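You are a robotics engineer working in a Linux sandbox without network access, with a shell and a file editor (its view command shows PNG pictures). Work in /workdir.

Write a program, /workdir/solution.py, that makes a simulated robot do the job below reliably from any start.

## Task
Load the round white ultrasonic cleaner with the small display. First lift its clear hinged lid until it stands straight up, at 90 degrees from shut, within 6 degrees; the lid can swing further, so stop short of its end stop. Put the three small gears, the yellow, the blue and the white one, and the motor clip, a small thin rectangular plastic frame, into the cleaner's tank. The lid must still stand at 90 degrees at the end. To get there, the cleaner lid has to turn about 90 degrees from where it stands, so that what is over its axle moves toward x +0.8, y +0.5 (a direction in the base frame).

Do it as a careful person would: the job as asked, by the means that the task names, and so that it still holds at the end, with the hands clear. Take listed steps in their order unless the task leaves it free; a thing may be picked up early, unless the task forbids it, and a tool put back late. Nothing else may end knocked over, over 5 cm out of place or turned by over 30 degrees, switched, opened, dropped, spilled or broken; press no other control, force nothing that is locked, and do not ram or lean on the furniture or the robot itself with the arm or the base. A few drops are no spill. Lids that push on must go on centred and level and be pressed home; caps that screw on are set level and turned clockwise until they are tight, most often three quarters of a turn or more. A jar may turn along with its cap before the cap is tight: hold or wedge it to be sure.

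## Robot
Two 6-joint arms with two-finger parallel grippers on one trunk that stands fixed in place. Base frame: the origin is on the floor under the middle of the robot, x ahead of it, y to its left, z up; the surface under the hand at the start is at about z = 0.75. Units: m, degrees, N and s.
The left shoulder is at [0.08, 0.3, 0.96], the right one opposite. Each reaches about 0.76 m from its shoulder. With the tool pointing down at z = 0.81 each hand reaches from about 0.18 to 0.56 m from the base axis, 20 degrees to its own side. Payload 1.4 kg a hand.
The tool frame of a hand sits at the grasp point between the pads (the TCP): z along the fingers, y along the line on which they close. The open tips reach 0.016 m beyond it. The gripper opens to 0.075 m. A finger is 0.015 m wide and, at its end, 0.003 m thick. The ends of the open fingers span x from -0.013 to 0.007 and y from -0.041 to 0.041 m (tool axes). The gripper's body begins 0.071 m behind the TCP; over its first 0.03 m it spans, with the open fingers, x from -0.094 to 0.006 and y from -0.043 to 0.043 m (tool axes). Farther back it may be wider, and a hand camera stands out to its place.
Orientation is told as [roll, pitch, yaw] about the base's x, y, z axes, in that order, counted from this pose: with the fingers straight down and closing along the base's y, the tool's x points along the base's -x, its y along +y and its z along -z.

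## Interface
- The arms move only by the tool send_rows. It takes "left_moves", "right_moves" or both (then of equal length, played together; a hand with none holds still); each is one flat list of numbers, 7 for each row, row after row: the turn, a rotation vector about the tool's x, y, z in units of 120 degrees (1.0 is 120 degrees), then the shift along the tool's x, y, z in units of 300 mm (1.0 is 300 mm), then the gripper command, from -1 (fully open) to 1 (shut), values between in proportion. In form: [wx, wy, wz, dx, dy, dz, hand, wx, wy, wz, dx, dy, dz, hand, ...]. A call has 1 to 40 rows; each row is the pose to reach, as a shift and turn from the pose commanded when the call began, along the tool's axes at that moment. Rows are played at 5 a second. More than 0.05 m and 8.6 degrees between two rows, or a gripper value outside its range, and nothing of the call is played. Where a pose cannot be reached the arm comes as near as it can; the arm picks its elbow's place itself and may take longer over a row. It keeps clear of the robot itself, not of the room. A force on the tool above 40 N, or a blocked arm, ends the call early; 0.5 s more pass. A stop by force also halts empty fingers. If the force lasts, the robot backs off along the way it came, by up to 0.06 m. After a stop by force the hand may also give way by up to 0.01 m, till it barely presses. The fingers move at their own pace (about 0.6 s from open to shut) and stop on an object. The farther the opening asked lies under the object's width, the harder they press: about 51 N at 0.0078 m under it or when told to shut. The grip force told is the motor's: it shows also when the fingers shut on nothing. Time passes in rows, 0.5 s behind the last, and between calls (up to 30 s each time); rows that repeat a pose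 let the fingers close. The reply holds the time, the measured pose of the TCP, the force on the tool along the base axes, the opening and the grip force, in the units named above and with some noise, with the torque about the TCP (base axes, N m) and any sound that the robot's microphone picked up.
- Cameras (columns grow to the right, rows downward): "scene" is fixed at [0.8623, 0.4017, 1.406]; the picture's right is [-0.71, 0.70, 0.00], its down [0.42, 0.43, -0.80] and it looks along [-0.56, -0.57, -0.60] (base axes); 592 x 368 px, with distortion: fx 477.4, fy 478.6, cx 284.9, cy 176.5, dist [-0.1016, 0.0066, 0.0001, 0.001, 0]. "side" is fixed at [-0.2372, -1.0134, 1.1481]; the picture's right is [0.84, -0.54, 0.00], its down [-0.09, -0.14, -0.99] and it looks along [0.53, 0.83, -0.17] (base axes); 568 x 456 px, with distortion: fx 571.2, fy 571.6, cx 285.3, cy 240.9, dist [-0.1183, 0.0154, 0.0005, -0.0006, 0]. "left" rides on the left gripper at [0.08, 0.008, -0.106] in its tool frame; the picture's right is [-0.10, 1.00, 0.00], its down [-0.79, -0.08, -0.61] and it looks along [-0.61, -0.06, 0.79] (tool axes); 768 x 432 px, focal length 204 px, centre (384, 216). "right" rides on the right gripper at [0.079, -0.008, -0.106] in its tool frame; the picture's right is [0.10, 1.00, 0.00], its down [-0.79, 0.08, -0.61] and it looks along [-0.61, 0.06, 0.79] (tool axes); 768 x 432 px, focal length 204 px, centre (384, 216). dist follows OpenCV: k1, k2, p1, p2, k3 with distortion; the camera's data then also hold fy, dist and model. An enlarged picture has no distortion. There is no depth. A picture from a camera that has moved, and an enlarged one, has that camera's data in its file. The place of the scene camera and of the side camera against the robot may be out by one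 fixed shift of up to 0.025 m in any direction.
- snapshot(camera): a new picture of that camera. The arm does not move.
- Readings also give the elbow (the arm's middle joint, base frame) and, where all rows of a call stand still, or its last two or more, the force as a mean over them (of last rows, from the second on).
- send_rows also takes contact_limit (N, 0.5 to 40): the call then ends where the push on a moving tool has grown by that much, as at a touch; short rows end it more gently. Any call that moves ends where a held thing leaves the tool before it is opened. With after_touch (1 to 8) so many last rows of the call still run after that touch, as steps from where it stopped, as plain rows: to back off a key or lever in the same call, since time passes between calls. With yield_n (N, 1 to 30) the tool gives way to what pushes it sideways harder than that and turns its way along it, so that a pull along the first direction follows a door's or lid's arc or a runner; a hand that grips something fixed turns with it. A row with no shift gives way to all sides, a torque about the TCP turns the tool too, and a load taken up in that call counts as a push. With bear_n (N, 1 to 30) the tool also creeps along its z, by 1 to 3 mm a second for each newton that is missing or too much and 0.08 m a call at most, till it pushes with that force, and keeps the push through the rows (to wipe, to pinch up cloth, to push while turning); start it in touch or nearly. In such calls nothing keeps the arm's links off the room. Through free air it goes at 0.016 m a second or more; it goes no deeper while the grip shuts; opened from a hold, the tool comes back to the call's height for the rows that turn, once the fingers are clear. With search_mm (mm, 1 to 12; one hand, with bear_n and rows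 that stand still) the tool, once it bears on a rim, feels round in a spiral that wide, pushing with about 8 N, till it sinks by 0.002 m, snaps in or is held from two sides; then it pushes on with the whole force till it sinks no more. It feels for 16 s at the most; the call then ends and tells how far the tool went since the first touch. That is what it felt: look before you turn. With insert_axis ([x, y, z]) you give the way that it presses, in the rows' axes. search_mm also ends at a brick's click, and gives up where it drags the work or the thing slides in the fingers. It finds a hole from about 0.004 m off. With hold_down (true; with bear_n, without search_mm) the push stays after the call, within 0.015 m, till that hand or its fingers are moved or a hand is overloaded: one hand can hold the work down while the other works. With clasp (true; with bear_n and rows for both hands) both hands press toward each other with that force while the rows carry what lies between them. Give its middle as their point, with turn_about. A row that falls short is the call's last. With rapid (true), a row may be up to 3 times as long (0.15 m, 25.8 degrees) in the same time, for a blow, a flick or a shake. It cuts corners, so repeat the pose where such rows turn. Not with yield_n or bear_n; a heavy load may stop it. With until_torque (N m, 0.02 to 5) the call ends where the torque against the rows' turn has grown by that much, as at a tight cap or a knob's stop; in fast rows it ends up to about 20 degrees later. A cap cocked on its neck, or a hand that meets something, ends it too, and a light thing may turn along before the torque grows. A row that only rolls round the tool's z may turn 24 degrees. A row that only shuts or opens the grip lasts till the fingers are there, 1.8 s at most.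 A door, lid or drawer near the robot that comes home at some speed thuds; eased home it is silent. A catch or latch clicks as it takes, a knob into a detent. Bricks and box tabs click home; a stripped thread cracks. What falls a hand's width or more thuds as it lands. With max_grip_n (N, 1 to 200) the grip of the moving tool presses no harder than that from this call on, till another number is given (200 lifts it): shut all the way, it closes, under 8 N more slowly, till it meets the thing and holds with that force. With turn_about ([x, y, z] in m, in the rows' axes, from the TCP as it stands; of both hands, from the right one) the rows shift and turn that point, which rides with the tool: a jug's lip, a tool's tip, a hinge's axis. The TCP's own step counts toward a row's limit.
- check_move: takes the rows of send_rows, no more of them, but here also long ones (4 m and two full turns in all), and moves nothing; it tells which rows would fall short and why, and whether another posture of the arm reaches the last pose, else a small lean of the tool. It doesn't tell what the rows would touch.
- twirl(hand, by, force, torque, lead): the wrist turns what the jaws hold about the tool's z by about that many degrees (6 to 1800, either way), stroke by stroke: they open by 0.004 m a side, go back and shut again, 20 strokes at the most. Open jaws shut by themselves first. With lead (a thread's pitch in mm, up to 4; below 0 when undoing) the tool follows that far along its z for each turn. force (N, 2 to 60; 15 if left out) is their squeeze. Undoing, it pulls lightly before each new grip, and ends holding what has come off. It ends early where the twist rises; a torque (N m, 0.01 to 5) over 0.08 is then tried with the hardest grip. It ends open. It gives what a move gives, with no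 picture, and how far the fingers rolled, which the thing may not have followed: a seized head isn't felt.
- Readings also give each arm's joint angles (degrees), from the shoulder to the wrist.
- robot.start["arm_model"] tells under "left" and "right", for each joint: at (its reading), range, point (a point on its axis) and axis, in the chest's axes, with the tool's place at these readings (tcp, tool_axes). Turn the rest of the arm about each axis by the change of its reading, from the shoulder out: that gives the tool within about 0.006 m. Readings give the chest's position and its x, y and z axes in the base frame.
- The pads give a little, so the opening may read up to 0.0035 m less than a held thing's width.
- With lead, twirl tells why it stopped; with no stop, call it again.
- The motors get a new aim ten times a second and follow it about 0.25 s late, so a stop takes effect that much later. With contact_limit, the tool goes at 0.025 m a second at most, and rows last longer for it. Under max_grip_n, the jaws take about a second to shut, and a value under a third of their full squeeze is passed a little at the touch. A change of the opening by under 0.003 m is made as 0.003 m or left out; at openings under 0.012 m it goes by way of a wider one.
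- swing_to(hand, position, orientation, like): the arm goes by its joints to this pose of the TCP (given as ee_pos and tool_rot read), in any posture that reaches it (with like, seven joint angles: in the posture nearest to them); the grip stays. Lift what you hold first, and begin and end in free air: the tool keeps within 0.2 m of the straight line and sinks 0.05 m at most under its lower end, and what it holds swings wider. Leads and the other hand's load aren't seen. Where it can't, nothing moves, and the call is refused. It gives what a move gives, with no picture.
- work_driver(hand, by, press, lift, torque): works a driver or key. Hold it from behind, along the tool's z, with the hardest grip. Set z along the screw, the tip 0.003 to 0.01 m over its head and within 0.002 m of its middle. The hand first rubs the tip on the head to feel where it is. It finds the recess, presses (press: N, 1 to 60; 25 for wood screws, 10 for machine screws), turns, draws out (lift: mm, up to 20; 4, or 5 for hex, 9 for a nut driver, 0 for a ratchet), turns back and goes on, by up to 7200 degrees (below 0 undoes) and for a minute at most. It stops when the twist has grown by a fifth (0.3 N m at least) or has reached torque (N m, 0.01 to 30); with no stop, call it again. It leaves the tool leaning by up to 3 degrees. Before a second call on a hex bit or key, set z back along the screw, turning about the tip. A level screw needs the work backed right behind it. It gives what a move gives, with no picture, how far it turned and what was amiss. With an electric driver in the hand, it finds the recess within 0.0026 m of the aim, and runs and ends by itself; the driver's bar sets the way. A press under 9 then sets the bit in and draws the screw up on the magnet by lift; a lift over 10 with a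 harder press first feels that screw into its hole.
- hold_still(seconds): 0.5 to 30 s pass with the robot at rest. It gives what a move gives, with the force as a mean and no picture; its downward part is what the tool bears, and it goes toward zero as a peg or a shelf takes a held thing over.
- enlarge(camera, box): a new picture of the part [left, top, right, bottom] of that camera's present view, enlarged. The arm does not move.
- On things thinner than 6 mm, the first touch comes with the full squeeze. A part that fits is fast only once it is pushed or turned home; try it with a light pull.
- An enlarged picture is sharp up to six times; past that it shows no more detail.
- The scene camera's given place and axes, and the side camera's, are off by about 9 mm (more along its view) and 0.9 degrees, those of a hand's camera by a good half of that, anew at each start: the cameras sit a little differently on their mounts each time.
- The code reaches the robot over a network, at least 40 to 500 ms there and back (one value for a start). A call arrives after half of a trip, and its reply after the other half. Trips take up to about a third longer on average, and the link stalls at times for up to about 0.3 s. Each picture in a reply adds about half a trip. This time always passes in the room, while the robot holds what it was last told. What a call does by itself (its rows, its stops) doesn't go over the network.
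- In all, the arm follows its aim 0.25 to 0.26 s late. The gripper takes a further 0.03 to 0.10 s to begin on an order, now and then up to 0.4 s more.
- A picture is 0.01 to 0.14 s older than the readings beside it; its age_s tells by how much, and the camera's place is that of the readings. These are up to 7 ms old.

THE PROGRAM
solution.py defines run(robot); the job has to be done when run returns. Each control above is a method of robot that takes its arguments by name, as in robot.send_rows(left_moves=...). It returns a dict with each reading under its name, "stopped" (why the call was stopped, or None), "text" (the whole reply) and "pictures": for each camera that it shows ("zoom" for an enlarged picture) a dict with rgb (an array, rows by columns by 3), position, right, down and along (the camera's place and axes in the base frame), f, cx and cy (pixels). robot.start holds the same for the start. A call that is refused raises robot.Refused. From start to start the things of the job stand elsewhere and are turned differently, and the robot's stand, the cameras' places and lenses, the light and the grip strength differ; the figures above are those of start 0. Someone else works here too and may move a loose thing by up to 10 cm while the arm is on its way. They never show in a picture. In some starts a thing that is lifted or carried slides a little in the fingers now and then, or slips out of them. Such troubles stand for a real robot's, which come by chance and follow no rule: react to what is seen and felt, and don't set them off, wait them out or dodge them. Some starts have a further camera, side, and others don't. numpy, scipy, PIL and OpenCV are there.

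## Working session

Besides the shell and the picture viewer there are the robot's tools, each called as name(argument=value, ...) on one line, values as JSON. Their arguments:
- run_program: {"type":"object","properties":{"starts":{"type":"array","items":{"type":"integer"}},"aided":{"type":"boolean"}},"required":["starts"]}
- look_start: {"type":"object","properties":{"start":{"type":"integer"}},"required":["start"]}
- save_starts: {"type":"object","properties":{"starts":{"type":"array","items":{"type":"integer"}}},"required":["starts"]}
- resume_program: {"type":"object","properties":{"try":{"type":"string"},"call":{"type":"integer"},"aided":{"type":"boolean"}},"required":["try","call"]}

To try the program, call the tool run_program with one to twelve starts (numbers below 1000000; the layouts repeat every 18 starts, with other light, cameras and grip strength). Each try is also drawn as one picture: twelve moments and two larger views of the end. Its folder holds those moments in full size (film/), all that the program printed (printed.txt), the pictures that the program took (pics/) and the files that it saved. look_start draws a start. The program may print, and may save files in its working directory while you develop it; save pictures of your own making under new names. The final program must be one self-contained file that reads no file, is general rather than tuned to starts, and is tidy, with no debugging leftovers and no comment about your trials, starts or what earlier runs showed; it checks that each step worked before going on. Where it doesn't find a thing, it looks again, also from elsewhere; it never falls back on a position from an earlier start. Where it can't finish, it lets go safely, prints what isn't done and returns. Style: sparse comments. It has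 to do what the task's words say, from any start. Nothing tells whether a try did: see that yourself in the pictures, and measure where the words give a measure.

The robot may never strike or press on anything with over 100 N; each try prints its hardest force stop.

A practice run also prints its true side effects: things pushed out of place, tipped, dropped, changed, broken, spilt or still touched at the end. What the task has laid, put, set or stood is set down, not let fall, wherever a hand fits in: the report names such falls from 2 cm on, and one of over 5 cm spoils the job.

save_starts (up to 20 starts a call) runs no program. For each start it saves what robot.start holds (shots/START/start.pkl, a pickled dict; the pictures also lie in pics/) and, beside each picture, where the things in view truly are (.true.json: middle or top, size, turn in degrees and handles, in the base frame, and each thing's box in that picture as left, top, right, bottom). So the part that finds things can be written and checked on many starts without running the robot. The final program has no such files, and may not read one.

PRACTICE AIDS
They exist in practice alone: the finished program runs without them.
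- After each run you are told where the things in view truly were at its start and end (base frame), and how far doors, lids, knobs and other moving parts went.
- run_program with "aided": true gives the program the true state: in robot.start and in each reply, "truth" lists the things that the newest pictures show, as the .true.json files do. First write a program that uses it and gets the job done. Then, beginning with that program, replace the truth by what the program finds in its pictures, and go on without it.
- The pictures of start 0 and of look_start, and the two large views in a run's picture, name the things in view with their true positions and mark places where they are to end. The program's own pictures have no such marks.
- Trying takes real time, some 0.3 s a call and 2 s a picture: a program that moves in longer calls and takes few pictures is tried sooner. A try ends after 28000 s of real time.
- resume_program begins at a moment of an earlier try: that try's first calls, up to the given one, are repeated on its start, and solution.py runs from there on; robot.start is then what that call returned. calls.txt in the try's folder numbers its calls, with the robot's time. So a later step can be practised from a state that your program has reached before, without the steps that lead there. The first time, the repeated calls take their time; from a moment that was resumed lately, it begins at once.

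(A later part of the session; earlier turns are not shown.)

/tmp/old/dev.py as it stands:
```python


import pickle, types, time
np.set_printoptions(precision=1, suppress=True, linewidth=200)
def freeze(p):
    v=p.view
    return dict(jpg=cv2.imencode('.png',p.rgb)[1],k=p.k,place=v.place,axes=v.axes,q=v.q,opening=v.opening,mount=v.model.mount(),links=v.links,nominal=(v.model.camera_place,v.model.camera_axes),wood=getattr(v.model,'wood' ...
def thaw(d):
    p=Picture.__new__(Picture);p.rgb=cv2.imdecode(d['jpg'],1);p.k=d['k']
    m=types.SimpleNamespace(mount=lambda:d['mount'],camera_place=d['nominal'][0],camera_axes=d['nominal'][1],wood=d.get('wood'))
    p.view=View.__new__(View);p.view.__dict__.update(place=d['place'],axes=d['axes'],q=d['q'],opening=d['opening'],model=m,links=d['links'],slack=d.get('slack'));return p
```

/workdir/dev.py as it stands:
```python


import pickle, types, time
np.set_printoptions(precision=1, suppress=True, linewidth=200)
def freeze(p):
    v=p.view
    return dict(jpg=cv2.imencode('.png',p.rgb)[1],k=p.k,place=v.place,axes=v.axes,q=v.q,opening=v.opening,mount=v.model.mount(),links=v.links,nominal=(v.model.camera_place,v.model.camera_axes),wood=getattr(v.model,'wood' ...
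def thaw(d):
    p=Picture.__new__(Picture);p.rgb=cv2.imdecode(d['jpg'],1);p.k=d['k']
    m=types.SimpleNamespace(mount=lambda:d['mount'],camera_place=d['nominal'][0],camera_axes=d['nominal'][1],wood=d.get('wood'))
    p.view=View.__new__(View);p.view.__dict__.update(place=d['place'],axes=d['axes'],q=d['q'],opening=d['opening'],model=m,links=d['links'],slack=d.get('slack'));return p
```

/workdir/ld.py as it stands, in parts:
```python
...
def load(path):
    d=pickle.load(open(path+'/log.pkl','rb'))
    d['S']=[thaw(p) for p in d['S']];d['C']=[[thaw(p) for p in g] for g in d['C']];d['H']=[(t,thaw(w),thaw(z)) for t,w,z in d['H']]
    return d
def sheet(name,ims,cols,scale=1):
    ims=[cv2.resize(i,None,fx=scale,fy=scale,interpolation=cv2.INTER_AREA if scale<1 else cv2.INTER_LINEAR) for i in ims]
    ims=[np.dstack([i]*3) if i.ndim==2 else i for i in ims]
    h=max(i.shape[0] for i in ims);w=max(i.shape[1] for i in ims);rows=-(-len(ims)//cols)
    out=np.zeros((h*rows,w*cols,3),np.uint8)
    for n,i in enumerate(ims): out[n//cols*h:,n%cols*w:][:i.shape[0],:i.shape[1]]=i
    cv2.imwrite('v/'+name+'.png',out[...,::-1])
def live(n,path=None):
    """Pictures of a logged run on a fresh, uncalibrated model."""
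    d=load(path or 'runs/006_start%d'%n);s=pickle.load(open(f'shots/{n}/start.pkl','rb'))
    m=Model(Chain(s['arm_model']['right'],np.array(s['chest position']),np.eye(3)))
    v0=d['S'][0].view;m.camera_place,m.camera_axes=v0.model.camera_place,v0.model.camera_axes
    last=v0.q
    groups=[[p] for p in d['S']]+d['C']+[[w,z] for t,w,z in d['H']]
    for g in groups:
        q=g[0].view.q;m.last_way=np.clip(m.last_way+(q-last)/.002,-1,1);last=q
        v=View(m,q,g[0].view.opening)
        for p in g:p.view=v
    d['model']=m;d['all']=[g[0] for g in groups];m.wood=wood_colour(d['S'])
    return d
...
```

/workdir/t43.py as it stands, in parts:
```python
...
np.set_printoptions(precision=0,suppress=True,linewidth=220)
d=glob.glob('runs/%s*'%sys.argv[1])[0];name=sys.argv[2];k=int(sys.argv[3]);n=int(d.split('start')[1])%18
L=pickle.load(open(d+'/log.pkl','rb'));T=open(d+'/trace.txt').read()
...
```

run_program(starts=[200,201,202,203,204,205,206,207], aided=false)

```text
start 200: the program ran to its end; ended at 509 s after 202 calls; force stops 0; side effects: none; picture: runs/024_start200/film.png
truly, at the start (base frame, m): cleaner lid middle [0.482, 0.053, 0.842], turned to -0.0 degrees (shut 0.0, open 105.0); spur gear middle [0.549, -0.083, 0.753], turned 107.0 degrees; ultrasonic cleaner middle [0.465, 0.054, 0.794], turned -93.0 degrees; spur gear middle [0.551, -0.254, 0.753], turned -43.0 degrees; spur gear middle [0.45, -0.127, 0.753], turned -55.0 degrees; motor clip middle [0.292, -0.169, 0.753], turned 18.0 degrees; running chassis front left wheel middle [0.48, -0.292, 0.79], turned to 0.0 degrees (shut 0.0, open 360.0); sponge middle [0.371, -0.279, 0.762]; running chassis middle [0.527, -0.321, 0.791], turned 25.0 degrees; running chassis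 front right wheel middle [0.534, -0.267, 0.79], turned to 0.0 degrees (shut 0.0, open 360.0); running chassis rear left wheel middle [0.52, -0.377, 0.79], turned to 0.0 degrees (shut 0.0, open 360.0); running chassis drive gear middle [0.537, -0.342, 0.791], turned to 0.0 degrees (shut 0.0, open 360.0); pit stand middle [0.527, -0.322, 0.765], turned 25.0 degrees; running chassis rear right wheel middle [0.574, -0.352, 0.79], turned to 0.0 degrees (shut 0.0, open 360.0); ultrasonic cleaner plug middle [0.583, 0.159, 0.793], turned -45.0 degrees; ultrasonic cleaner cord middle [0.557, 0.097, 0.775]
truly, at the end (base frame, m): cleaner lid middle [0.551, 0.049, 0.91], turned to 89.1 degrees (shut 0.0, open 105.0); spur gear middle [0.498, 0.048, 0.787], turned 153.0 degrees; ultrasonic cleaner middle [0.464, 0.054, 0.794], turned -93.0 degrees; spur gear middle [0.51, 0.069, 0.787], turned -16.0 degrees; spur gear middle [0.492, 0.069, 0.787], turned 1.0 degrees; motor clip middle [0.49, 0.07, 0.789], turned 172.0 degrees; sponge middle [0.371, -0.279, 0.762]; running chassis front left wheel middle [0.48, -0.292, 0.79], turned to 0.0 degrees (shut 0.0, open 360.0); running chassis middle [0.527, -0.321, 0.791], turned 25.0 degrees; running chassis front right wheel middle [0.534, -0.267, 0.79], turned to 0.0 degrees (shut 0.0, open 360.0); running chassis rear left wheel middle [0.52, -0.377, 0.79], turned to 0.0 degrees (shut 0.0, open 360.0); running chassis drive gear middle [0.537, -0.342, 0.791], turned to 0.0 degrees (shut 0.0, open 360.0); pit stand middle [0.527, -0.322, 0.765], turned 25.0 degrees; running chassis rear right wheel middle [0.574, -0.352, 0.79], turned to 0.0 degrees (shut 0.0, open 360.0); ultrasonic cleaner plug middle [0.583, 0.159, 0.793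], turned -45.0 degrees; ultrasonic cleaner cord middle [0.557, 0.097, 0.775]
truly, parts that move: cleaner lid turns from 0 (shut) to 105 (open) degrees: -0 at the start, -0 to 89.1 on the way, 89.1 at the end; running chassis front left wheel turns from 0 (shut) to 360 (open) degrees: 0 at the start, 0 to 0 on the way, 0 at the end; running chassis front right wheel turns from 0 (shut) to 360 (open) degrees: 0 at the start, 0 to 0 on the way, 0 at the end; running chassis rear left wheel turns from 0 (shut) to 360 (open) degrees: 0 at the start, 0 to 0 on the way, 0 at the end; running chassis drive gear turns from 0 (shut) to 360 (open) degrees: 0 at the start, 0 to 0 on the way, 0 at the end; running chassis rear right wheel turns from 0 (shut) to 360 (open) degrees: 0 at the start, 0 to 0 on the way, 0 at the end; car power switch slides from 0 (shut) to 8 (open) mm: 0 at the start, 0 to 0 on the way, 0 at the end; running chassis pinion gear turns from 0 (shut) to 360 (open) degrees: 0 at the start, 0 to 0 on the way, 0 at the end

start 201: the program ran to its end; ended at 447 s after 173 calls; force stops 0; side effects: spur gear was let fall 4 cm into its place; picture: runs/024_start201/film.png
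truly, at the start (base frame, m): cleaner lid middle [0.434, 0.023, 0.842], turned to -0.0 degrees (shut 0.0, open 105.0); spur gear middle [0.518, -0.144, 0.753], turned 162.0 degrees; ultrasonic cleaner middle [0.419, 0.013, 0.794], turned -57.0 degrees; spur gear middle [0.387, -0.168, 0.753], turned 176.0 degrees; spur gear middle [0.588, -0.27, 0.753], turned -27.0 degrees; motor clip middle [0.24, -0.205, 0.753], turned -30.0 degrees; running chassis front left wheel middle [0.445, -0.327, 0.79], turned to 0.0 degrees (shut 0.0, open 360.0); car power switch middle [0.467, -0.35, 0.8], slid to 0.0 (shut 0.0, open 0.008); sponge middle [0.336, -0.315, 0.762]; running chassis front right wheel middle [0.499, -0.302, 0.79], turned to 0.0 degrees (shut 0.0, open 360.0); running chassis middle [0.491, -0.357, 0.791], turned 25.0 degrees; running chassis drive gear middle [0.502, -0.377, 0.791], turned to 0.0 degrees (shut 0.0, open 360.0); running chassis pinion gear middle [0.495, -0.39, 0.79], turned to 0.0 degrees (shut 0.0, open 360.0); pit stand middle [0.491, -0.357, 0.765], turned 25.0 degrees; running chassis rear left wheel middle [0.484, -0.412, 0.79], turned to 0.0 degrees (shut 0.0, open 360.0); running chassis rear right wheel middle [0.538, -0.387, 0.79], turned to 0.0 degrees (shut 0.0, open 360.0)
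truly, at the end (base frame, m): cleaner lid middle [0.492, 0.06, 0.91], turned to 89.3 degrees (shut 0.0, open 105.0); spur gear middle [0.442, 0.039, 0.787], turned -58.0 degrees; ultrasonic cleaner middle [0.419, 0.013, 0.794], turned -57.0 degrees; spur gear middle [0.47, 0.03, 0.787], turned -111.0 degrees; spur gear middle [0.459, 0.015, 0.787], turned -67.0 degrees; motor clip middle [0.454, 0.031, 0.79], turned -135.0 degrees; running chassis front left wheel middle [0.445, -0.327, 0.79], turned to 0.0 degrees (shut 0.0, open 360.0); car power switch middle [0.467, -0.35, 0.8], slid to 0.0 (shut 0.0, open 0.008); sponge middle [0.336, -0.315, 0.762]; running chassis front right wheel middle [0.499, -0.302, 0.79], turned to 0.0 degrees (shut 0.0, open 360.0); running chassis middle [0.491, -0.357, 0.791], turned 25.0 degrees; running chassis drive gear middle [0.502, -0.377, 0.791], turned to 0.0 degrees (shut 0.0, open 360.0); running chassis pinion gear middle [0.495, -0.39, 0.79], turned to 0.0 degrees (shut 0.0, open 360.0); pit stand middle [0.491, -0.357, 0.765], turned 25.0 degrees; running chassis rear left wheel middle [0.484, -0.412, 0.79], turned to 0.0 degrees (shut 0.0, open 360.0); running chassis rear right wheel middle [0.538, -0.387, 0.79], turned to 0.0 degrees (shut 0.0, open 360.0)
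truly, parts that move: cleaner lid turns from 0 (shut) to 105 (open) degrees: -0 at the start, -0 to 89.3 on the way, 89.3 at the end; running chassis front left wheel turns from 0 (shut) to 360 (open) degrees: 0 at the start, 0 to 0 on the way, 0 at the end; car power switch slides from 0 (shut) to 8 (open) mm: 0 at the start, 0 to 0 on the way, 0 at the end; running chassis front right wheel turns from 0 (shut) to 360 (open) degrees: 0 at the start, 0 to 0 on the way, 0 at the end; running chassis drive gear turns from 0 (shut) to 360 (open) degrees: 0 at the start, 0 to 0 on the way, 0 at the end; running chassis pinion gear turns from 0 (shut) to 360 (open) degrees: 0 at the start, 0 to 0 on the way, 0 at the end; running chassis rear left wheel turns from 0 (shut) to 360 (open) degrees: 0 at the start, 0 to 0 on the way, 0 at the end; running chassis rear right wheel turns from 0 (shut) to 360 (open) degrees: 0 at the start, 0 to 0 on the way, 0 at the end
Not done: setting the white gear down (it slipped from the fingers into the tank)

start 202: the program ran to its end; ended at 347 s after 138 calls; force stops 0; side effects: none; picture: runs/024_start202/film.png
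truly, at the start (base frame, m): cleaner lid middle [0.492, 0.071, 0.842], turned to -0.0 degrees (shut 0.0, open 105.0); spur gear middle [0.485, -0.127, 0.753], turned 156.0 degrees; ultrasonic cleaner middle [0.481, 0.057, 0.794], turned -36.0 degrees; spur gear middle [0.529, -0.199, 0.753], turned -131.0 degrees; spur gear middle [0.642, -0.182, 0.753], turned -117.0 degrees; motor clip middle [0.378, -0.057, 0.753], turned 107.0 degrees; sponge middle [0.407, -0.244, 0.762]; running chassis front left wheel middle [0.515, -0.256, 0.79], turned to 0.0 degrees (shut 0.0, open 360.0); running chassis middle [0.562, -0.286, 0.791], turned 25.0 degrees; running chassis rear left wheel middle [0.555, -0.342, 0.79], turned to 0.0 degrees (shut 0.0, open 360.0); running chassis drive gear middle [0.573, -0.306, 0.791], turned to 0.0 degrees (shut 0.0, open 360.0); pit stand middle [0.562, -0.286, 0.765], turned 25.0 degrees; running chassis front right wheel middle [0.569, -0.231, 0.79], turned to 0.0 degrees (shut 0.0, open 360.0); running chassis rear right wheel middle [0.609, -0.316, 0.79], turned to 0.0 degrees (shut 0.0, open 360.0); ultrasonic cleaner cord middle [0.564, 0.158, 0.775]; ultrasonic cleaner plug middle [0.619, 0.194, 0.793], turned -45.0 degrees
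truly, at the end (base frame, m): cleaner lid middle [0.534, 0.129, 0.91], turned to 90.9 degrees (shut 0.0, open 105.0); spur gear middle [0.518, 0.098, 0.787], turned 108.0 degrees; ultrasonic cleaner middle [0.481, 0.057, 0.794], turned -36.0 degrees; spur gear middle [0.507, 0.087, 0.787], turned -90.0 degrees; spur gear middle [0.489, 0.101, 0.787], turned -139.0 degrees; motor clip middle [0.508, 0.091, 0.789], turned -115.0 degrees; sponge middle [0.407, -0.244, 0.762]; running chassis front left wheel middle [0.515, -0.256, 0.79], turned to 0.0 degrees (shut 0.0, open 360.0); running chassis middle [0.562, -0.286, 0.791], turned 25.0 degrees; running chassis rear left wheel middle [0.555, -0.342, 0.79], turned to 0.0 degrees (shut 0.0, open 360.0); running chassis drive gear middle [0.573, -0.306, 0.791], turned to 0.0 degrees (shut 0.0, open 360.0); pit stand middle [0.562, -0.286, 0.765], turned 25.0 degrees; running chassis front right wheel middle [0.569, -0.231, 0.79], turned to 0.0 degrees (shut 0.0, open 360.0); running chassis rear right wheel middle [0.609, -0.316, 0.79], turned to 0.0 degrees (shut 0.0, open 360.0); ultrasonic cleaner cord middle [0.564, 0.158, 0.775]; ultrasonic cleaner plug middle [0.619, 0.194, 0.793], turned -45.0 degrees
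truly, parts that move: cleaner lid turns from 0 (shut) to 105 (open) degrees: -0 at the start, -0 to 90.9 on the way, 90.9 at the end; running chassis front left wheel turns from 0 (shut) to 360 (open) degrees: 0 at the start, 0 to 0 on the way, 0 at the end; running chassis rear left wheel turns from 0 (shut) to 360 (open) degrees: 0 at the start, 0 to 0 on the way, 0 at the end; running chassis drive gear turns from 0 (shut) to 360 (open) degrees: 0 at the start, 0 to 0 on the way, 0 at the end; running chassis front right wheel turns from 0 (shut) to 360 (open) degrees: 0 at the start, 0 to 0 on the way, 0 at the end; running chassis rear right wheel turns from 0 (shut) to 360 (open) degrees: 0 at the start, 0 to 0 on the way, 0 at the end; car power switch slides from 0 (shut) to 8 (open) mm: 0 at the start, 0 to 0 on the way, 0 at the end; running chassis pinion gear turns from 0 (shut) to 360 (open) degrees: 0 at the start, 0 to 0 on the way, 0 at the end

start 203: the program ran to its end; ended at 460 s after 164 calls; force stops 0; side effects: none; picture: runs/024_start203/film.png
truly, at the start (base frame, m): cleaner lid middle [0.493, 0.081, 0.842], turned to -0.0 degrees (shut 0.0, open 105.0); spur gear middle [0.543, -0.13, 0.753], turned -110.0 degrees; ultrasonic cleaner middle [0.501, 0.066, 0.794], turned 25.0 degrees; spur gear middle [0.482, -0.253, 0.753], turned -67.0 degrees; spur gear middle [0.546, -0.197, 0.753], turned 158.0 degrees; motor clip middle [0.349, -0.147, 0.753], turned -179.0 degrees; running chassis front left wheel middle [0.48, -0.292, 0.79], turned to 0.0 degrees (shut 0.0, open 360.0); sponge middle [0.371, -0.279, 0.762]; car power switch middle [0.502, -0.314, 0.8], slid to 0.0 (shut 0.0, open 0.008); running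 chassis middle [0.527, -0.321, 0.791], turned 25.0 degrees; running chassis front right wheel middle [0.534, -0.267, 0.79], turned to 0.0 degrees (shut 0.0, open 360.0); running chassis pinion gear middle [0.53, -0.355, 0.79], turned to 0.0 degrees (shut 0.0, open 360.0); running chassis rear left wheel middle [0.52, -0.377, 0.79], turned to 0.0 degrees (shut 0.0, open 360.0); running chassis drive gear middle [0.537, -0.342, 0.791], turned to 0.0 degrees (shut 0.0, open 360.0); pit stand middle [0.527, -0.322, 0.765], turned 25.0 degrees; running chassis rear right wheel middle [0.574, -0.352, 0.79], turned to 0.0 degrees (shut 0.0, open 360.0)
truly, at the end (base frame, m): cleaner lid middle [0.462, 0.147, 0.91], turned to 91.8 degrees (shut 0.0, open 105.0); spur gear middle [0.516, 0.104, 0.787], turned -91.0 degrees; ultrasonic cleaner middle [0.501, 0.066, 0.794], turned 25.0 degrees; spur gear middle [0.488, 0.101, 0.787], turned -162.0 degrees; spur gear middle [0.515, 0.092, 0.791], turned 171.0 degrees; motor clip middle [0.515, 0.092, 0.789], turned 116.0 degrees; running chassis front left wheel middle [0.48, -0.292, 0.79], turned to 0.0 degrees (shut 0.0, open 360.0); sponge middle [0.371, -0.279, 0.762]; car power switch middle [0.502, -0.314, 0.8], slid to 0.0 (shut 0.0, open 0.008); running chassis middle [0.527, -0.321, 0.791], turned 25.0 degrees; running chassis front right wheel middle [0.534, -0.267, 0.79], turned to 0.0 degrees (shut 0.0, open 360.0); running chassis rear left wheel middle [0.52, -0.377, 0.79], turned to 0.0 degrees (shut 0.0, open 360.0); running chassis drive gear middle [0.537, -0.342, 0.791], turned to 0.0 degrees (shut 0.0, open 360.0); pit stand middle [0.527, -0.322, 0.765], turned 25.0 degrees; running chassis rear right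 wheel middle [0.574, -0.352, 0.79], turned to 0.0 degrees (shut 0.0, open 360.0); ultrasonic cleaner cord middle [0.511, 0.146, 0.782]
truly, parts that move: cleaner lid turns from 0 (shut) to 105 (open) degrees: -0 at the start, -0 to 91.8 on the way, 91.8 at the end; running chassis front left wheel turns from 0 (shut) to 360 (open) degrees: 0 at the start, 0 to 0 on the way, 0 at the end; car power switch slides from 0 (shut) to 8 (open) mm: 0 at the start, 0 to 0 on the way, 0 at the end; running chassis front right wheel turns from 0 (shut) to 360 (open) degrees: 0 at the start, 0 to 0 on the way, 0 at the end; running chassis pinion gear turns from 0 (shut) to 360 (open) degrees: 0 at the start, 0 to 0 on the way, 0 at the end; running chassis rear left wheel turns from 0 (shut) to 360 (open) degrees: 0 at the start, 0 to 0 on the way, 0 at the end; running chassis drive gear turns from 0 (shut) to 360 (open) degrees: 0 at the start, 0 to 0 on the way, 0 at the end; running chassis rear right wheel turns from 0 (shut) to 360 (open) degrees: 0 at the start, 0 to 0 on the way, 0 at the end

start 204: the program ran to its end; ended at 383 s after 138 calls; force stops 0; side effects: none; picture: runs/024_start204/film.png
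truly, at the start (base frame, m): cleaner lid middle [0.474, 0.031, 0.842], turned to -0.0 degrees (shut 0.0, open 105.0); spur gear middle [0.542, -0.12, 0.753], turned 37.0 degrees; ultrasonic cleaner middle [0.457, 0.033, 0.794], turned -97.0 degrees; spur gear middle [0.563, -0.257, 0.753], turned 64.0 degrees; spur gear middle [0.487, -0.196, 0.753], turned 14.0 degrees; motor clip middle [0.361, -0.141, 0.753], turned 12.0 degrees; running chassis front left wheel middle [0.48, -0.292, 0.79], turned to 0.0 degrees (shut 0.0, open 360.0); sponge middle [0.371, -0.279, 0.762]; car power switch middle [0.502, -0.314, 0.8], slid to 0.0 (shut 0.0, open 0.008); running chassis middle [0.527, -0.321, 0.791], turned 25.0 degrees; running chassis front right wheel middle [0.534, -0.267, 0.79], turned to 0.0 degrees (shut 0.0, open 360.0); running chassis pinion gear middle [0.53, -0.355, 0.79], turned to 0.0 degrees (shut 0.0, open 360.0); running chassis rear left wheel middle [0.52, -0.377, 0.79], turned to 0.0 degrees (shut 0.0, open 360.0); running chassis drive gear middle [0.537, -0.342, 0.791], turned to 0.0 degrees (shut 0.0, open 360.0); pit stand middle [0.527, -0.322, 0.765], turned 25.0 degrees; running chassis rear right wheel middle [0.574, -0.352, 0.79], turned to 0.0 degrees (shut 0.0, open 360.0)
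truly, at the end (base frame, m): cleaner lid middle [0.546, 0.023, 0.91], turned to 91.2 degrees (shut 0.0, open 105.0); spur gear middle [0.489, 0.021, 0.787], turned 76.0 degrees; ultrasonic cleaner middle [0.457, 0.033, 0.794], turned -97.0 degrees; spur gear middle [0.46, 0.041, 0.787], turned 153.0 degrees; spur gear middle [0.494, 0.043, 0.787], turned 80.0 degrees; motor clip middle [0.487, 0.028, 0.788], turned -5.0 degrees; sponge middle [0.371, -0.279, 0.762]; running chassis front left wheel middle [0.48, -0.292, 0.79], turned to 0.0 degrees (shut 0.0, open 360.0); running chassis middle [0.527, -0.321, 0.791], turned 25.0 degrees; running chassis front right wheel middle [0.534, -0.267, 0.79], turned to 0.0 degrees (shut 0.0, open 360.0); running chassis rear left wheel middle [0.52, -0.377, 0.79], turned to 0.0 degrees (shut 0.0, open 360.0); running chassis drive gear middle [0.537, -0.342, 0.791], turned to 0.0 degrees (shut 0.0, open 360.0); pit stand middle [0.527, -0.322, 0.765], turned 25.0 degrees; running chassis rear right wheel middle [0.574, -0.352, 0.79], turned to 0.0 degrees (shut 0.0, open 360.0); ultrasonic cleaner plug middle [0.583, 0.159, 0.793], turned -45.0 degrees; green screw tray middle [0.576, -0.477, 0.757], turned -42.0 degrees
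truly, parts that move: cleaner lid turns from 0 (shut) to 105 (open) degrees: -0 at the start, -0 to 91.2 on the way, 91.2 at the end; running chassis front left wheel turns from 0 (shut) to 360 (open) degrees: 0 at the start, 0 to 0 on the way, 0 at the end; car power switch slides from 0 (shut) to 8 (open) mm: 0 at the start, 0 to 0 on the way, 0 at the end; running chassis front right wheel turns from 0 (shut) to 360 (open) degrees: 0 at the start, 0 to 0 on the way, 0 at the end; running chassis pinion gear turns from 0 (shut) to 360 (open) degrees: 0 at the start, 0 to 0 on the way, 0 at the end; running chassis rear left wheel turns from 0 (shut) to 360 (open) degrees: 0 at the start, 0 to 0 on the way, 0 at the end; running chassis drive gear turns from 0 (shut) to 360 (open) degrees: 0 at the start, 0 to 0 on the way, 0 at the end; running chassis rear right wheel turns from 0 (shut) to 360 (open) degrees: 0 at the start, 0 to 0 on the way, 0 at the end

start 205: the program ran to its end; ended at 451 s after 168 calls; force stops 0; side effects: runner was pushed out of place; picture: runs/024_start205/film.png
truly, at the start (base frame, m): cleaner lid middle [0.488, 0.081, 0.842], turned to -0.0 degrees (shut 0.0, open 105.0); spur gear middle [0.511, -0.167, 0.753], turned -25.0 degrees; ultrasonic cleaner middle [0.475, 0.069, 0.794], turned -49.0 degrees; spur gear middle [0.577, -0.098, 0.753], turned 75.0 degrees; spur gear middle [0.68, -0.189, 0.753], turned -82.0 degrees; motor clip middle [0.3, -0.2, 0.753], turned 129.0 degrees; sponge middle [0.407, -0.244, 0.762]; running chassis front left wheel middle [0.515, -0.256, 0.79], turned to 0.0 degrees (shut 0.0, open 360.0); car power switch middle [0.538, -0.279, 0.8], slid to 0.0 (shut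 0.0, open 0.008); running chassis rear left wheel middle [0.555, -0.342, 0.79], turned to 0.0 degrees (shut 0.0, open 360.0); running chassis middle [0.562, -0.286, 0.791], turned 25.0 degrees; running chassis drive gear middle [0.573, -0.306, 0.791], turned to 0.0 degrees (shut 0.0, open 360.0); pit stand middle [0.562, -0.286, 0.765], turned 25.0 degrees; running chassis front right wheel middle [0.569, -0.231, 0.79], turned to 0.0 degrees (shut 0.0, open 360.0); running chassis rear right wheel middle [0.609, -0.316, 0.79], turned to 0.0 degrees (shut 0.0, open 360.0); ultrasonic cleaner cord middle [0.57, 0.155, 0.775]
truly, at the end (base frame, m): cleaner lid middle [0.541, 0.128, 0.91], turned to 90.7 degrees (shut 0.0, open 105.0); spur gear middle [0.498, 0.094, 0.787], turned 76.0 degrees; ultrasonic cleaner middle [0.475, 0.069, 0.794], turned -49.0 degrees; spur gear middle [0.508, 0.079, 0.787], turned 15.0 degrees; spur gear middle [0.521, 0.08, 0.787], turned -104.0 degrees; motor clip middle [0.503, 0.104, 0.789], turned -154.0 degrees; sponge middle [0.407, -0.244, 0.762]; car power switch middle [0.486, -0.279, 0.777], slid to -0.0 (shut 0.0, open 0.008); running chassis front left wheel middle [0.477, -0.25, 0.763], turned to 131.4 degrees (shut 0.0, open 360.0); running chassis middle [0.509, -0.292, 0.779], turned 9.0 degrees; running chassis pinion gear middle [0.504, -0.325, 0.773], turned to 606.3 degrees (shut 0.0, open 360.0); running chassis drive gear middle [0.513, -0.315, 0.78], turned to 262.7 degrees (shut 0.0, open 360.0); running chassis rear left wheel middle [0.491, -0.343, 0.763], turned to 131.4 degrees (shut 0.0, open 360.0); running chassis front right wheel middle [0.527, -0.242, 0.794], turned to 131.4 degrees (shut 0.0, open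 360.0); running chassis rear right wheel middle [0.541, -0.335, 0.794], turned to 131.4 degrees (shut 0.0, open 360.0); pit stand middle [0.562, -0.286, 0.765], turned 25.0 degrees
truly, parts that move: cleaner lid turns from 0 (shut) to 105 (open) degrees: -0 at the start, -0 to 90.7 on the way, 90.7 at the end; running chassis front left wheel turns from 0 (shut) to 360 (open) degrees: 0 at the start, 0 to 203.2 on the way, 131.4 at the end; car power switch slides from 0 (shut) to 8 (open) mm: 0 at the start, 0 to 0 on the way, -0 at the end; running chassis rear left wheel turns from 0 (shut) to 360 (open) degrees: 0 at the start, 0 to 203.2 on the way, 131.4 at the end; running chassis drive gear turns from 0 (shut) to 360 (open) degrees: 0 at the start, 0 to 406.5 on the way, 262.7 at the end; running chassis front right wheel turns from 0 (shut) to 360 (open) degrees: 0 at the start, 0 to 203.2 on the way, 131.4 at the end; running chassis rear right wheel turns from 0 (shut) to 360 (open) degrees: 0 at the start, 0 to 203.2 on the way, 131.4 at the end; running chassis pinion gear turns from 0 (shut) to 360 (open) degrees: 0 at the start, 0 to 606.3 on the way, 606.3 at the end

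start 206: the program ran to its end; ended at 683 s after 231 calls; force stops 0; side effects: motor clip was dropped, not set down; motor clip was let fall 8 cm into its place; picture: runs/024_start206/film.png
truly, at the start (base frame, m): cleaner lid middle [0.451, 0.02, 0.842], turned to -0.0 degrees (shut 0.0, open 105.0); spur gear middle [0.424, -0.185, 0.753], turned 42.0 degrees; ultrasonic cleaner middle [0.443, 0.004, 0.794], turned -30.0 degrees; spur gear middle [0.471, -0.24, 0.753], turned -34.0 degrees; spur gear middle [0.566, -0.301, 0.753], turned 165.0 degrees; motor clip middle [0.389, -0.231, 0.753], turned -91.0 degrees; running chassis front left wheel middle [0.445, -0.327, 0.79], turned to 0.0 degrees (shut 0.0, open 360.0); car power switch middle [0.467, -0.35, 0.8], slid to 0.0 (shut 0.0, open 0.008); sponge middle [0.336, -0.315, 0.762]; running chassis front right wheel middle [0.499, -0.302, 0.79], turned to 0.0 degrees (shut 0.0, open 360.0); running chassis middle [0.491, -0.357, 0.791], turned 25.0 degrees; running chassis drive gear middle [0.502, -0.377, 0.791], turned to 0.0 degrees (shut 0.0, open 360.0); pit stand middle [0.491, -0.357, 0.765], turned 25.0 degrees; running chassis rear left wheel middle [0.484, -0.412, 0.79], turned to 0.0 degrees (shut 0.0, open 360.0); running chassis rear right wheel middle [0.538, -0.387, 0.79], turned to 0.0 degrees (shut 0.0, open 360.0); ultrasonic cleaner plug middle [0.548, 0.124, 0.793], turned -45.0 degrees
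truly, at the end (base frame, m): cleaner lid middle [0.486, 0.081, 0.91], turned to 90.7 degrees (shut 0.0, open 105.0); spur gear middle [0.47, 0.044, 0.787], turned 6.0 degrees; ultrasonic cleaner middle [0.443, 0.004, 0.794], turned -30.0 degrees; spur gear middle [0.453, 0.035, 0.787], turned -47.0 degrees; spur gear middle [0.485, 0.031, 0.787], turned 146.0 degrees; motor clip middle [0.44, -0.372, 0.754], turned 161.0 degrees; running chassis front left wheel middle [0.445, -0.327, 0.79], turned to 0.0 degrees (shut 0.0, open 360.0); car power switch middle [0.467, -0.35, 0.8], slid to 0.0 (shut 0.0, open 0.008); sponge middle [0.336, -0.315, 0.762]; running chassis front right wheel middle [0.499, -0.302, 0.79], turned to 0.0 degrees (shut 0.0, open 360.0); running chassis middle [0.491, -0.357, 0.791], turned 25.0 degrees; running chassis drive gear middle [0.502, -0.377, 0.791], turned to 0.0 degrees (shut 0.0, open 360.0); running chassis pinion gear middle [0.495, -0.39, 0.79], turned to 0.0 degrees (shut 0.0, open 360.0); pit stand middle [0.491, -0.357, 0.765], turned 25.0 degrees; running chassis rear left wheel middle [0.484, -0.412, 0.79], turned to 0.0 degrees (shut 0.0, open 360.0); running chassis rear right wheel middle [0.538, -0.387, 0.79], turned to 0.0 degrees (shut 0.0, open 360.0)
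truly, parts that move: cleaner lid turns from 0 (shut) to 105 (open) degrees: -0 at the start, -0 to 90.7 on the way, 90.7 at the end; running chassis front left wheel turns from 0 (shut) to 360 (open) degrees: 0 at the start, 0 to 0 on the way, 0 at the end; car power switch slides from 0 (shut) to 8 (open) mm: 0 at the start, 0 to 0 on the way, 0 at the end; running chassis front right wheel turns from 0 (shut) to 360 (open) degrees: 0 at the start, 0 to 0 on the way, 0 at the end; running chassis drive gear turns from 0 (shut) to 360 (open) degrees: 0 at the start, 0 to 0 on the way, 0 at the end; running chassis rear left wheel turns from 0 (shut) to 360 (open) degrees: 0 at the start, 0 to 0 on the way, 0 at the end; running chassis rear right wheel turns from 0 (shut) to 360 (open) degrees: 0 at the start, 0 to 0 on the way, 0 at the end; cleaner start button slides from 0 (shut) to 2 (open) mm: -0 at the start, -0 to -0 on the way, -0 at the end
Not done: loading the motor clip (the motor clip is out of reach)

start 207: the program ran to its end; ended at 336 s after 132 calls; force stops 0; side effects: none; picture: runs/024_start207/film.png
truly, at the start (base frame, m): cleaner lid middle [0.455, -0.009, 0.842], turned to -0.0 degrees (shut 0.0, open 105.0); spur gear middle [0.574, -0.144, 0.753], turned 173.0 degrees; ultrasonic cleaner middle [0.444, -0.023, 0.794], turned -37.0 degrees; spur gear middle [0.34, -0.206, 0.753], turned -24.0 degrees; spur gear middle [0.556, -0.202, 0.753], turned 109.0 degrees; motor clip middle [0.368, -0.161, 0.753], turned -15.0 degrees; running chassis front left wheel middle [0.48, -0.292, 0.79], turned to 0.0 degrees (shut 0.0, open 360.0); sponge middle [0.371, -0.279, 0.762]; car power switch middle [0.502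, -0.314, 0.8], slid to 0.0 (shut 0.0, open 0.008); running chassis middle [0.527, -0.321, 0.791], turned 25.0 degrees; running chassis front right wheel middle [0.534, -0.267, 0.79], turned to 0.0 degrees (shut 0.0, open 360.0); running chassis pinion gear middle [0.53, -0.355, 0.79], turned to 0.0 degrees (shut 0.0, open 360.0); running chassis rear left wheel middle [0.52, -0.377, 0.79], turned to 0.0 degrees (shut 0.0, open 360.0); running chassis drive gear middle [0.537, -0.342, 0.791], turned to 0.0 degrees (shut 0.0, open 360.0); pit stand middle [0.527, -0.322, 0.765], turned 25.0 degrees; running chassis rear right wheel middle [0.574, -0.352, 0.79], turned to 0.0 degrees (shut 0.0, open 360.0)
truly, at the end (base frame, m): cleaner lid middle [0.499, 0.049, 0.91], turned to 92.1 degrees (shut 0.0, open 105.0); spur gear middle [0.467, 0.002, 0.787], turned -65.0 degrees; ultrasonic cleaner middle [0.444, -0.023, 0.794], turned -37.0 degrees; spur gear middle [0.476, -0.012, 0.787], turned -64.0 degrees; spur gear middle [0.451, 0.013, 0.787], turned -142.0 degrees; motor clip middle [0.468, 0.011, 0.789], turned -112.0 degrees; running chassis front left wheel middle [0.48, -0.292, 0.79], turned to 0.0 degrees (shut 0.0, open 360.0); sponge middle [0.371, -0.279, 0.762]; car power switch middle [0.502, -0.314, 0.8], slid to 0.0 (shut 0.0, open 0.008); running chassis middle [0.527, -0.321, 0.791], turned 25.0 degrees; running chassis front right wheel middle [0.534, -0.267, 0.79], turned to 0.0 degrees (shut 0.0, open 360.0); running chassis pinion gear middle [0.53, -0.355, 0.79], turned to 0.0 degrees (shut 0.0, open 360.0); running chassis rear left wheel middle [0.52, -0.377, 0.79], turned to 0.0 degrees (shut 0.0, open 360.0); running chassis drive gear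 middle [0.537, -0.342, 0.791], turned to 0.0 degrees (shut 0.0, open 360.0); pit stand middle [0.527, -0.322, 0.765], turned 25.0 degrees; running chassis rear right wheel middle [0.574, -0.352, 0.79], turned to 0.0 degrees (shut 0.0, open 360.0)
truly, parts that move: cleaner lid turns from 0 (shut) to 105 (open) degrees: -0 at the start, -0 to 92.1 on the way, 92.1 at the end; running chassis front left wheel turns from 0 (shut) to 360 (open) degrees: 0 at the start, 0 to 0 on the way, 0 at the end; car power switch slides from 0 (shut) to 8 (open) mm: 0 at the start, 0 to 0 on the way, 0 at the end; running chassis front right wheel turns from 0 (shut) to 360 (open) degrees: 0 at the start, 0 to 0 on the way, 0 at the end; running chassis pinion gear turns from 0 (shut) to 360 (open) degrees: 0 at the start, 0 to 0 on the way, 0 at the end; running chassis rear left wheel turns from 0 (shut) to 360 (open) degrees: 0 at the start, 0 to 0 on the way, 0 at the end; running chassis drive gear turns from 0 (shut) to 360 (open) degrees: 0 at the start, 0 to 0 on the way, 0 at the end; running chassis rear right wheel turns from 0 (shut) to 360 (open) degrees: 0 at the start, 0 to 0 on the way, 0 at the end
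```

View /workdir/runs/024_start205/film.png

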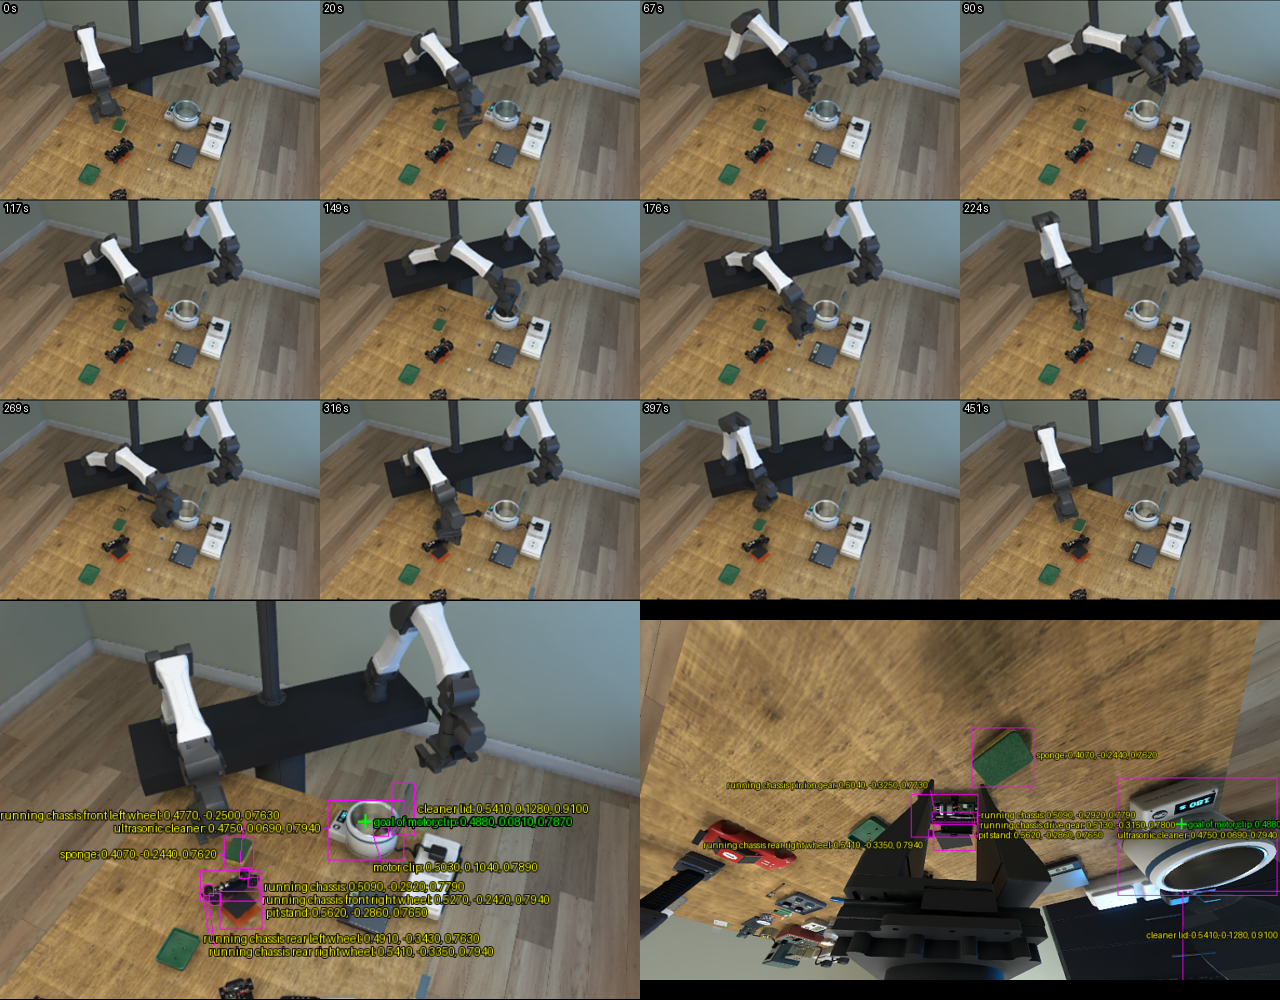

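View /workdir/runs/024_start206/film.png

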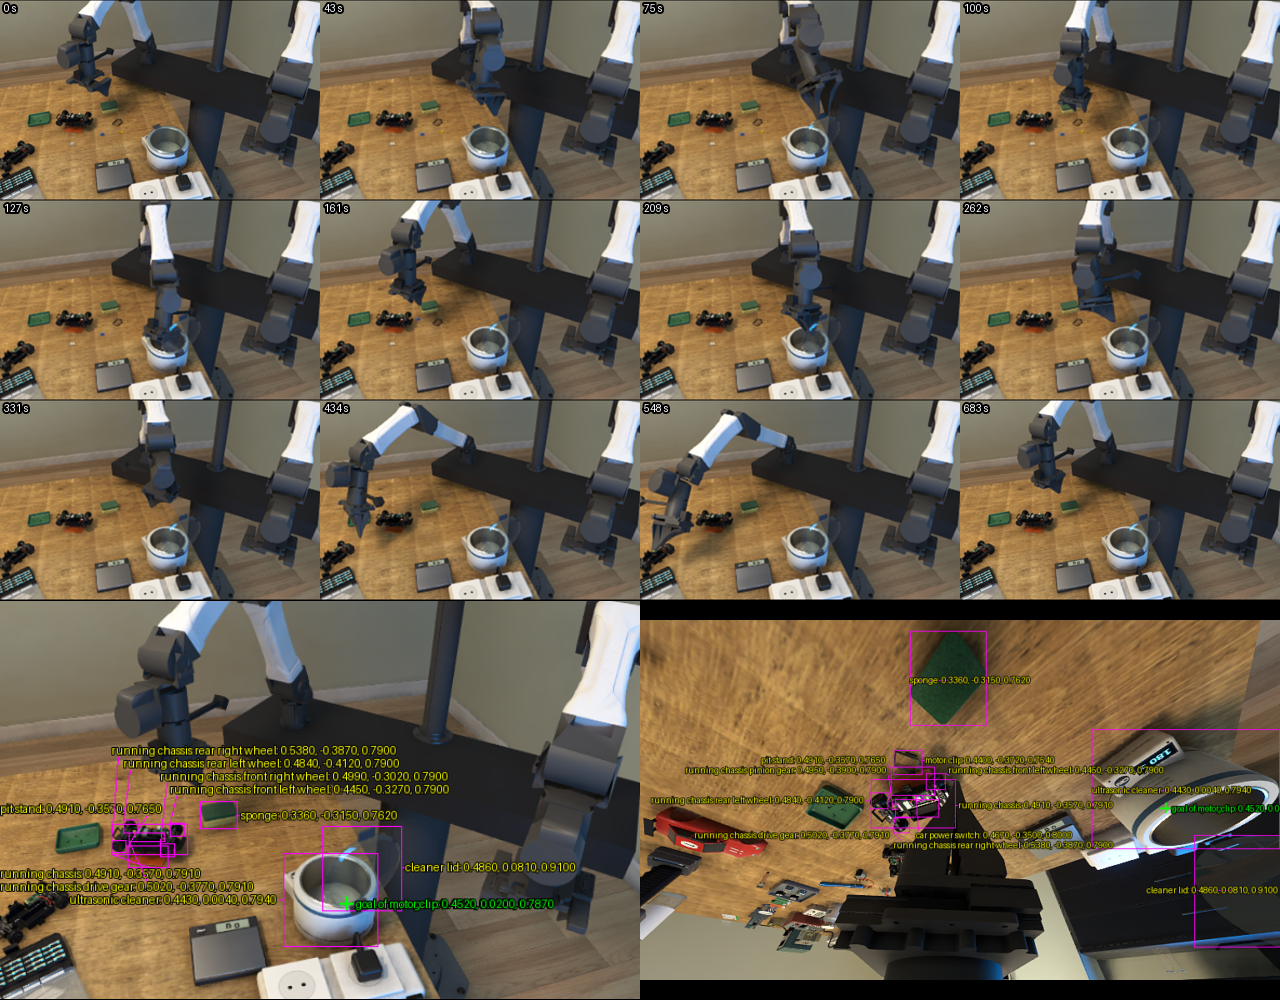

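```bash
cd /workdir; ls runs/024_start205 runs/024_start205/pics | head -130 | tr '\n' ' '; echo; awk '{printf "%s:%s:%s ", $1,$2,substr($4,1,1)}' runs/024_start205/calls.txt
```

```text
runs/024_start205: calls.txt film film.png pics printed.txt solution.py  runs/024_start205/pics: 000_left.json 000_left.png 000_right.json 000_right.png 000_scene.json 000_scene.png 000_side.json 000_side.png 001_zoom.json 001_zoom.png 003_zoom.json 003_zoom.png 005_zoom.json 005_zoom.png 008_zoom.json 008_zoom.png 011_zoom.json 011_zoom.png 013_zoom.json 013_zoom.png 016_zoom.json 016_zoom.png 018_zoom.json 018_zoom.png 021_zoom.json 021_zoom.png 024_zoom.json 024_zoom.png 025_zoom.json 025_zoom.png 028_zoom.json 028_zoom.png 029_zoom.json 029_zoom.png 032_zoom.json 032_zoom.png 050_zoom.json 050_zoom.png 053_zoom.json 053_zoom.png 054_zoom.json 054_zoom.png 058_zoom.json 058_zoom.png 059_zoom.json 059_zoom.png 068_zoom.json 068_zoom.png 077_zoom.json 077_zoom.png 078_zoom.json 078_zoom.png 080_zoom.json 080_zoom.png 081_zoom.json 081_zoom.png 085_zoom.json 085_zoom.png 087_zoom.json 087_zoom.png 099_zoom.json 099_zoom.png 100_zoom.json 100_zoom.png 103_zoom.json 103_zoom.png 104_zoom.json 104_zoom.png 106_zoom.json 106_zoom.png 107_zoom.json 107_zoom.png 111_zoom.json 111_zoom.png 112_zoom.json 112_zoom.png 126_zoom.json 126_zoom.png 127_zoom.json 127_zoom.png 131_zoom.json 131_zoom.png 132_zoom.json 132_zoom.png 139_zoom.json 139_zoom.png 147_zoom.json 147_zoom.png 148_zoom.json 148_zoom.png 151_zoom.json 151_zoom.png 152_zoom.json 152_zoom.png 155_zoom.json 155_zoom.png 156_zoom.json 156_zoom.png 166_zoom.json 166_zoom.png 173_zoom.json 173_zoom.png 174_zoom.json 174_zoom.png 177_zoom.json 177_zoom.png 178_zoom.json 178_zoom.png 181_zoom.json 181_zoom.png 182_zoom.json 182_zoom.png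 192_zoom.json 192_zoom.png 199_zoom.json 199_zoom.png 200_zoom.json 200_zoom.png 203_zoom.json 203_zoom.png 
1:0.2:e 2:2.3:s 3:2.6:e 4:5.0:s 5:5.2:e 6:7.6:s 7:7.9:e 8:11.6:s 9:11.9:e 10:15.7:s 11:15.9:e 12:19.5:s 13:19.8:e 14:23.4:s 15:23.6:e 16:27.6:s 17:27.9:e 18:48.1:s 19:48.4:e 20:50.8:e 21:56.4:s 22:56.7:e 23:59.5:e 24:67.0:s 25:67.3:e 26:71.3:s 27:73.1:s 28:75.1:s 29:76.9:s 30:78.9:s 31:80.1:s 32:83.5:s 33:90.5:s 34:92.1:s 35:93.3:s 36:95.0:s 37:96.8:s 38:101.6:s 39:101.9:e 40:107.8:s 41:108.0:e 42:110.2:e 43:117.2:s 44:119.2:s 45:119.5:e 46:121.5:e 47:124.4:s 48:125.6:s 49:129.0:s 50:131.4:s 51:141.6:s 52:141.9:e 53:147.5:s 54:149.5:s 55:150.7:s 56:152.5:s 57:154.9:s 58:157.4:s 59:157.6:e 60:159.8:e 61:164.2:s 62:164.5:e 63:166.8:e 64:173.6:s 65:175.3:s 66:175.6:e 67:177.7:e 68:180.7:s 69:181.9:s 70:185.3:s 71:187.7:s 72:196.3:s 73:197.5:s 74:199.3:s 75:200.3:s 76:203.0:s 77:203.3:e 78:205.4:e 79:212.1:s 80:212.4:e 81:214.0:e 82:221.9:s 83:222.2:e 84:224.0:e 85:231.4:s 86:233.2:s 87:233.5:e 88:236.0:e 89:239.1:s 90:240.3:s 91:244.3:s 92:246.1:s 93:247.3:s 94:249.1:s 95:250.3:s 96:252.1:s 97:254.0:s 98:255.1:s 99:258.1:s 100:258.3:e 101:261.3:e 102:268.9:s 103:270.9:s 104:271.2:e 105:273.9:e 106:276.8:s 107:278.0:s 108:281.4:s 109:283.8:s 110:291.9:s 111:292.2:e 112:297.3:s 113:299.3:s 114:300.5:s 115:302.2:s 116:304.6:s 117:308.9:s 118:309.2:e 119:311.6:e 120:315.6:s 121:315.9:e 122:318.5:e 123:326.3:s 124:327.9:s 125:328.1:e 126:330.4:e 127:334.4:s 128:336.2:s 129:338.2:s 130:339.4:s 131:342.8:s 132:345.2:s 133:353.9:s 134:354.2:e 135:359.6:s 136:361.5:s 137:362.7:s 138:364.5:s 139:366.9:s 140:371.2:s 141:371.5:e 142:374.1:e 143:378.2:s 144:378.4:e 145:380.9:e 146:388.0:s 147:390.0:s 148:390.3:e 149:393.0:e 150:396.5:s 151:398.3:s 152:400.3:s 153:401.5:s 154:405.1:s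 155:407.5:s 156:418.4:s 157:418.7:e 158:424.1:s 159:426.1:s 160:427.3:s 161:429.1:s 162:431.2:s 163:434.4:s 164:434.7:e 165:437.7:e 166:441.8:s 167:442.1:e 168:450.9:s 
```

```bash
cd /workdir && cat > pz.py <<'E'
"""pz.py RUN cols scale from to: sheet of the run's own pictures"""
import sys,glob,cv2,json
from ld import sheet
d=glob.glob('runs/%s*'%sys.argv[1])[0];a,b=map(int,sys.argv[4:6]);ims=[]
for f in sorted(glob.glob(d+'/pics/*_zoom.png')):
    k=int(f.split('/')[-1][:3])
    if a<=k<=b:
        im=cv2.imread(f)[...,::-1].copy();cv2.putText(im,str(k),(5,30),0,1,(255,0,0),2);ims.append(im);print(k,json.load(open(f[:-3]+'json'))['position'])
sheet('a',ims,int(sys.argv[2]),float(sys.argv[3]))
E
python3 pz.py 024_start205 3 0.7 85 132
```

```text
85 [0.4585, -0.1332, 0.8868]
87 [0.4585, -0.1333, 0.8867]
99 [0.4909, -0.2692, 0.9626]
100 [0.491, -0.2692, 0.9628]
103 [0.5095, -0.4272, 0.8739]
104 [0.5095, -0.4272, 0.874]
106 [0.3657, -0.2487, 0.8731]
107 [0.3656, -0.2487, 0.8731]
111 [0.5208, -0.3245, 0.8849]
112 [0.5207, -0.3244, 0.8847]
126 [0.5375, -0.1694, 0.9498]
127 [0.5376, -0.1694, 0.9498]
131 [0.4471, -0.1192, 0.8856]
132 [0.447, -0.1192, 0.8854]
```

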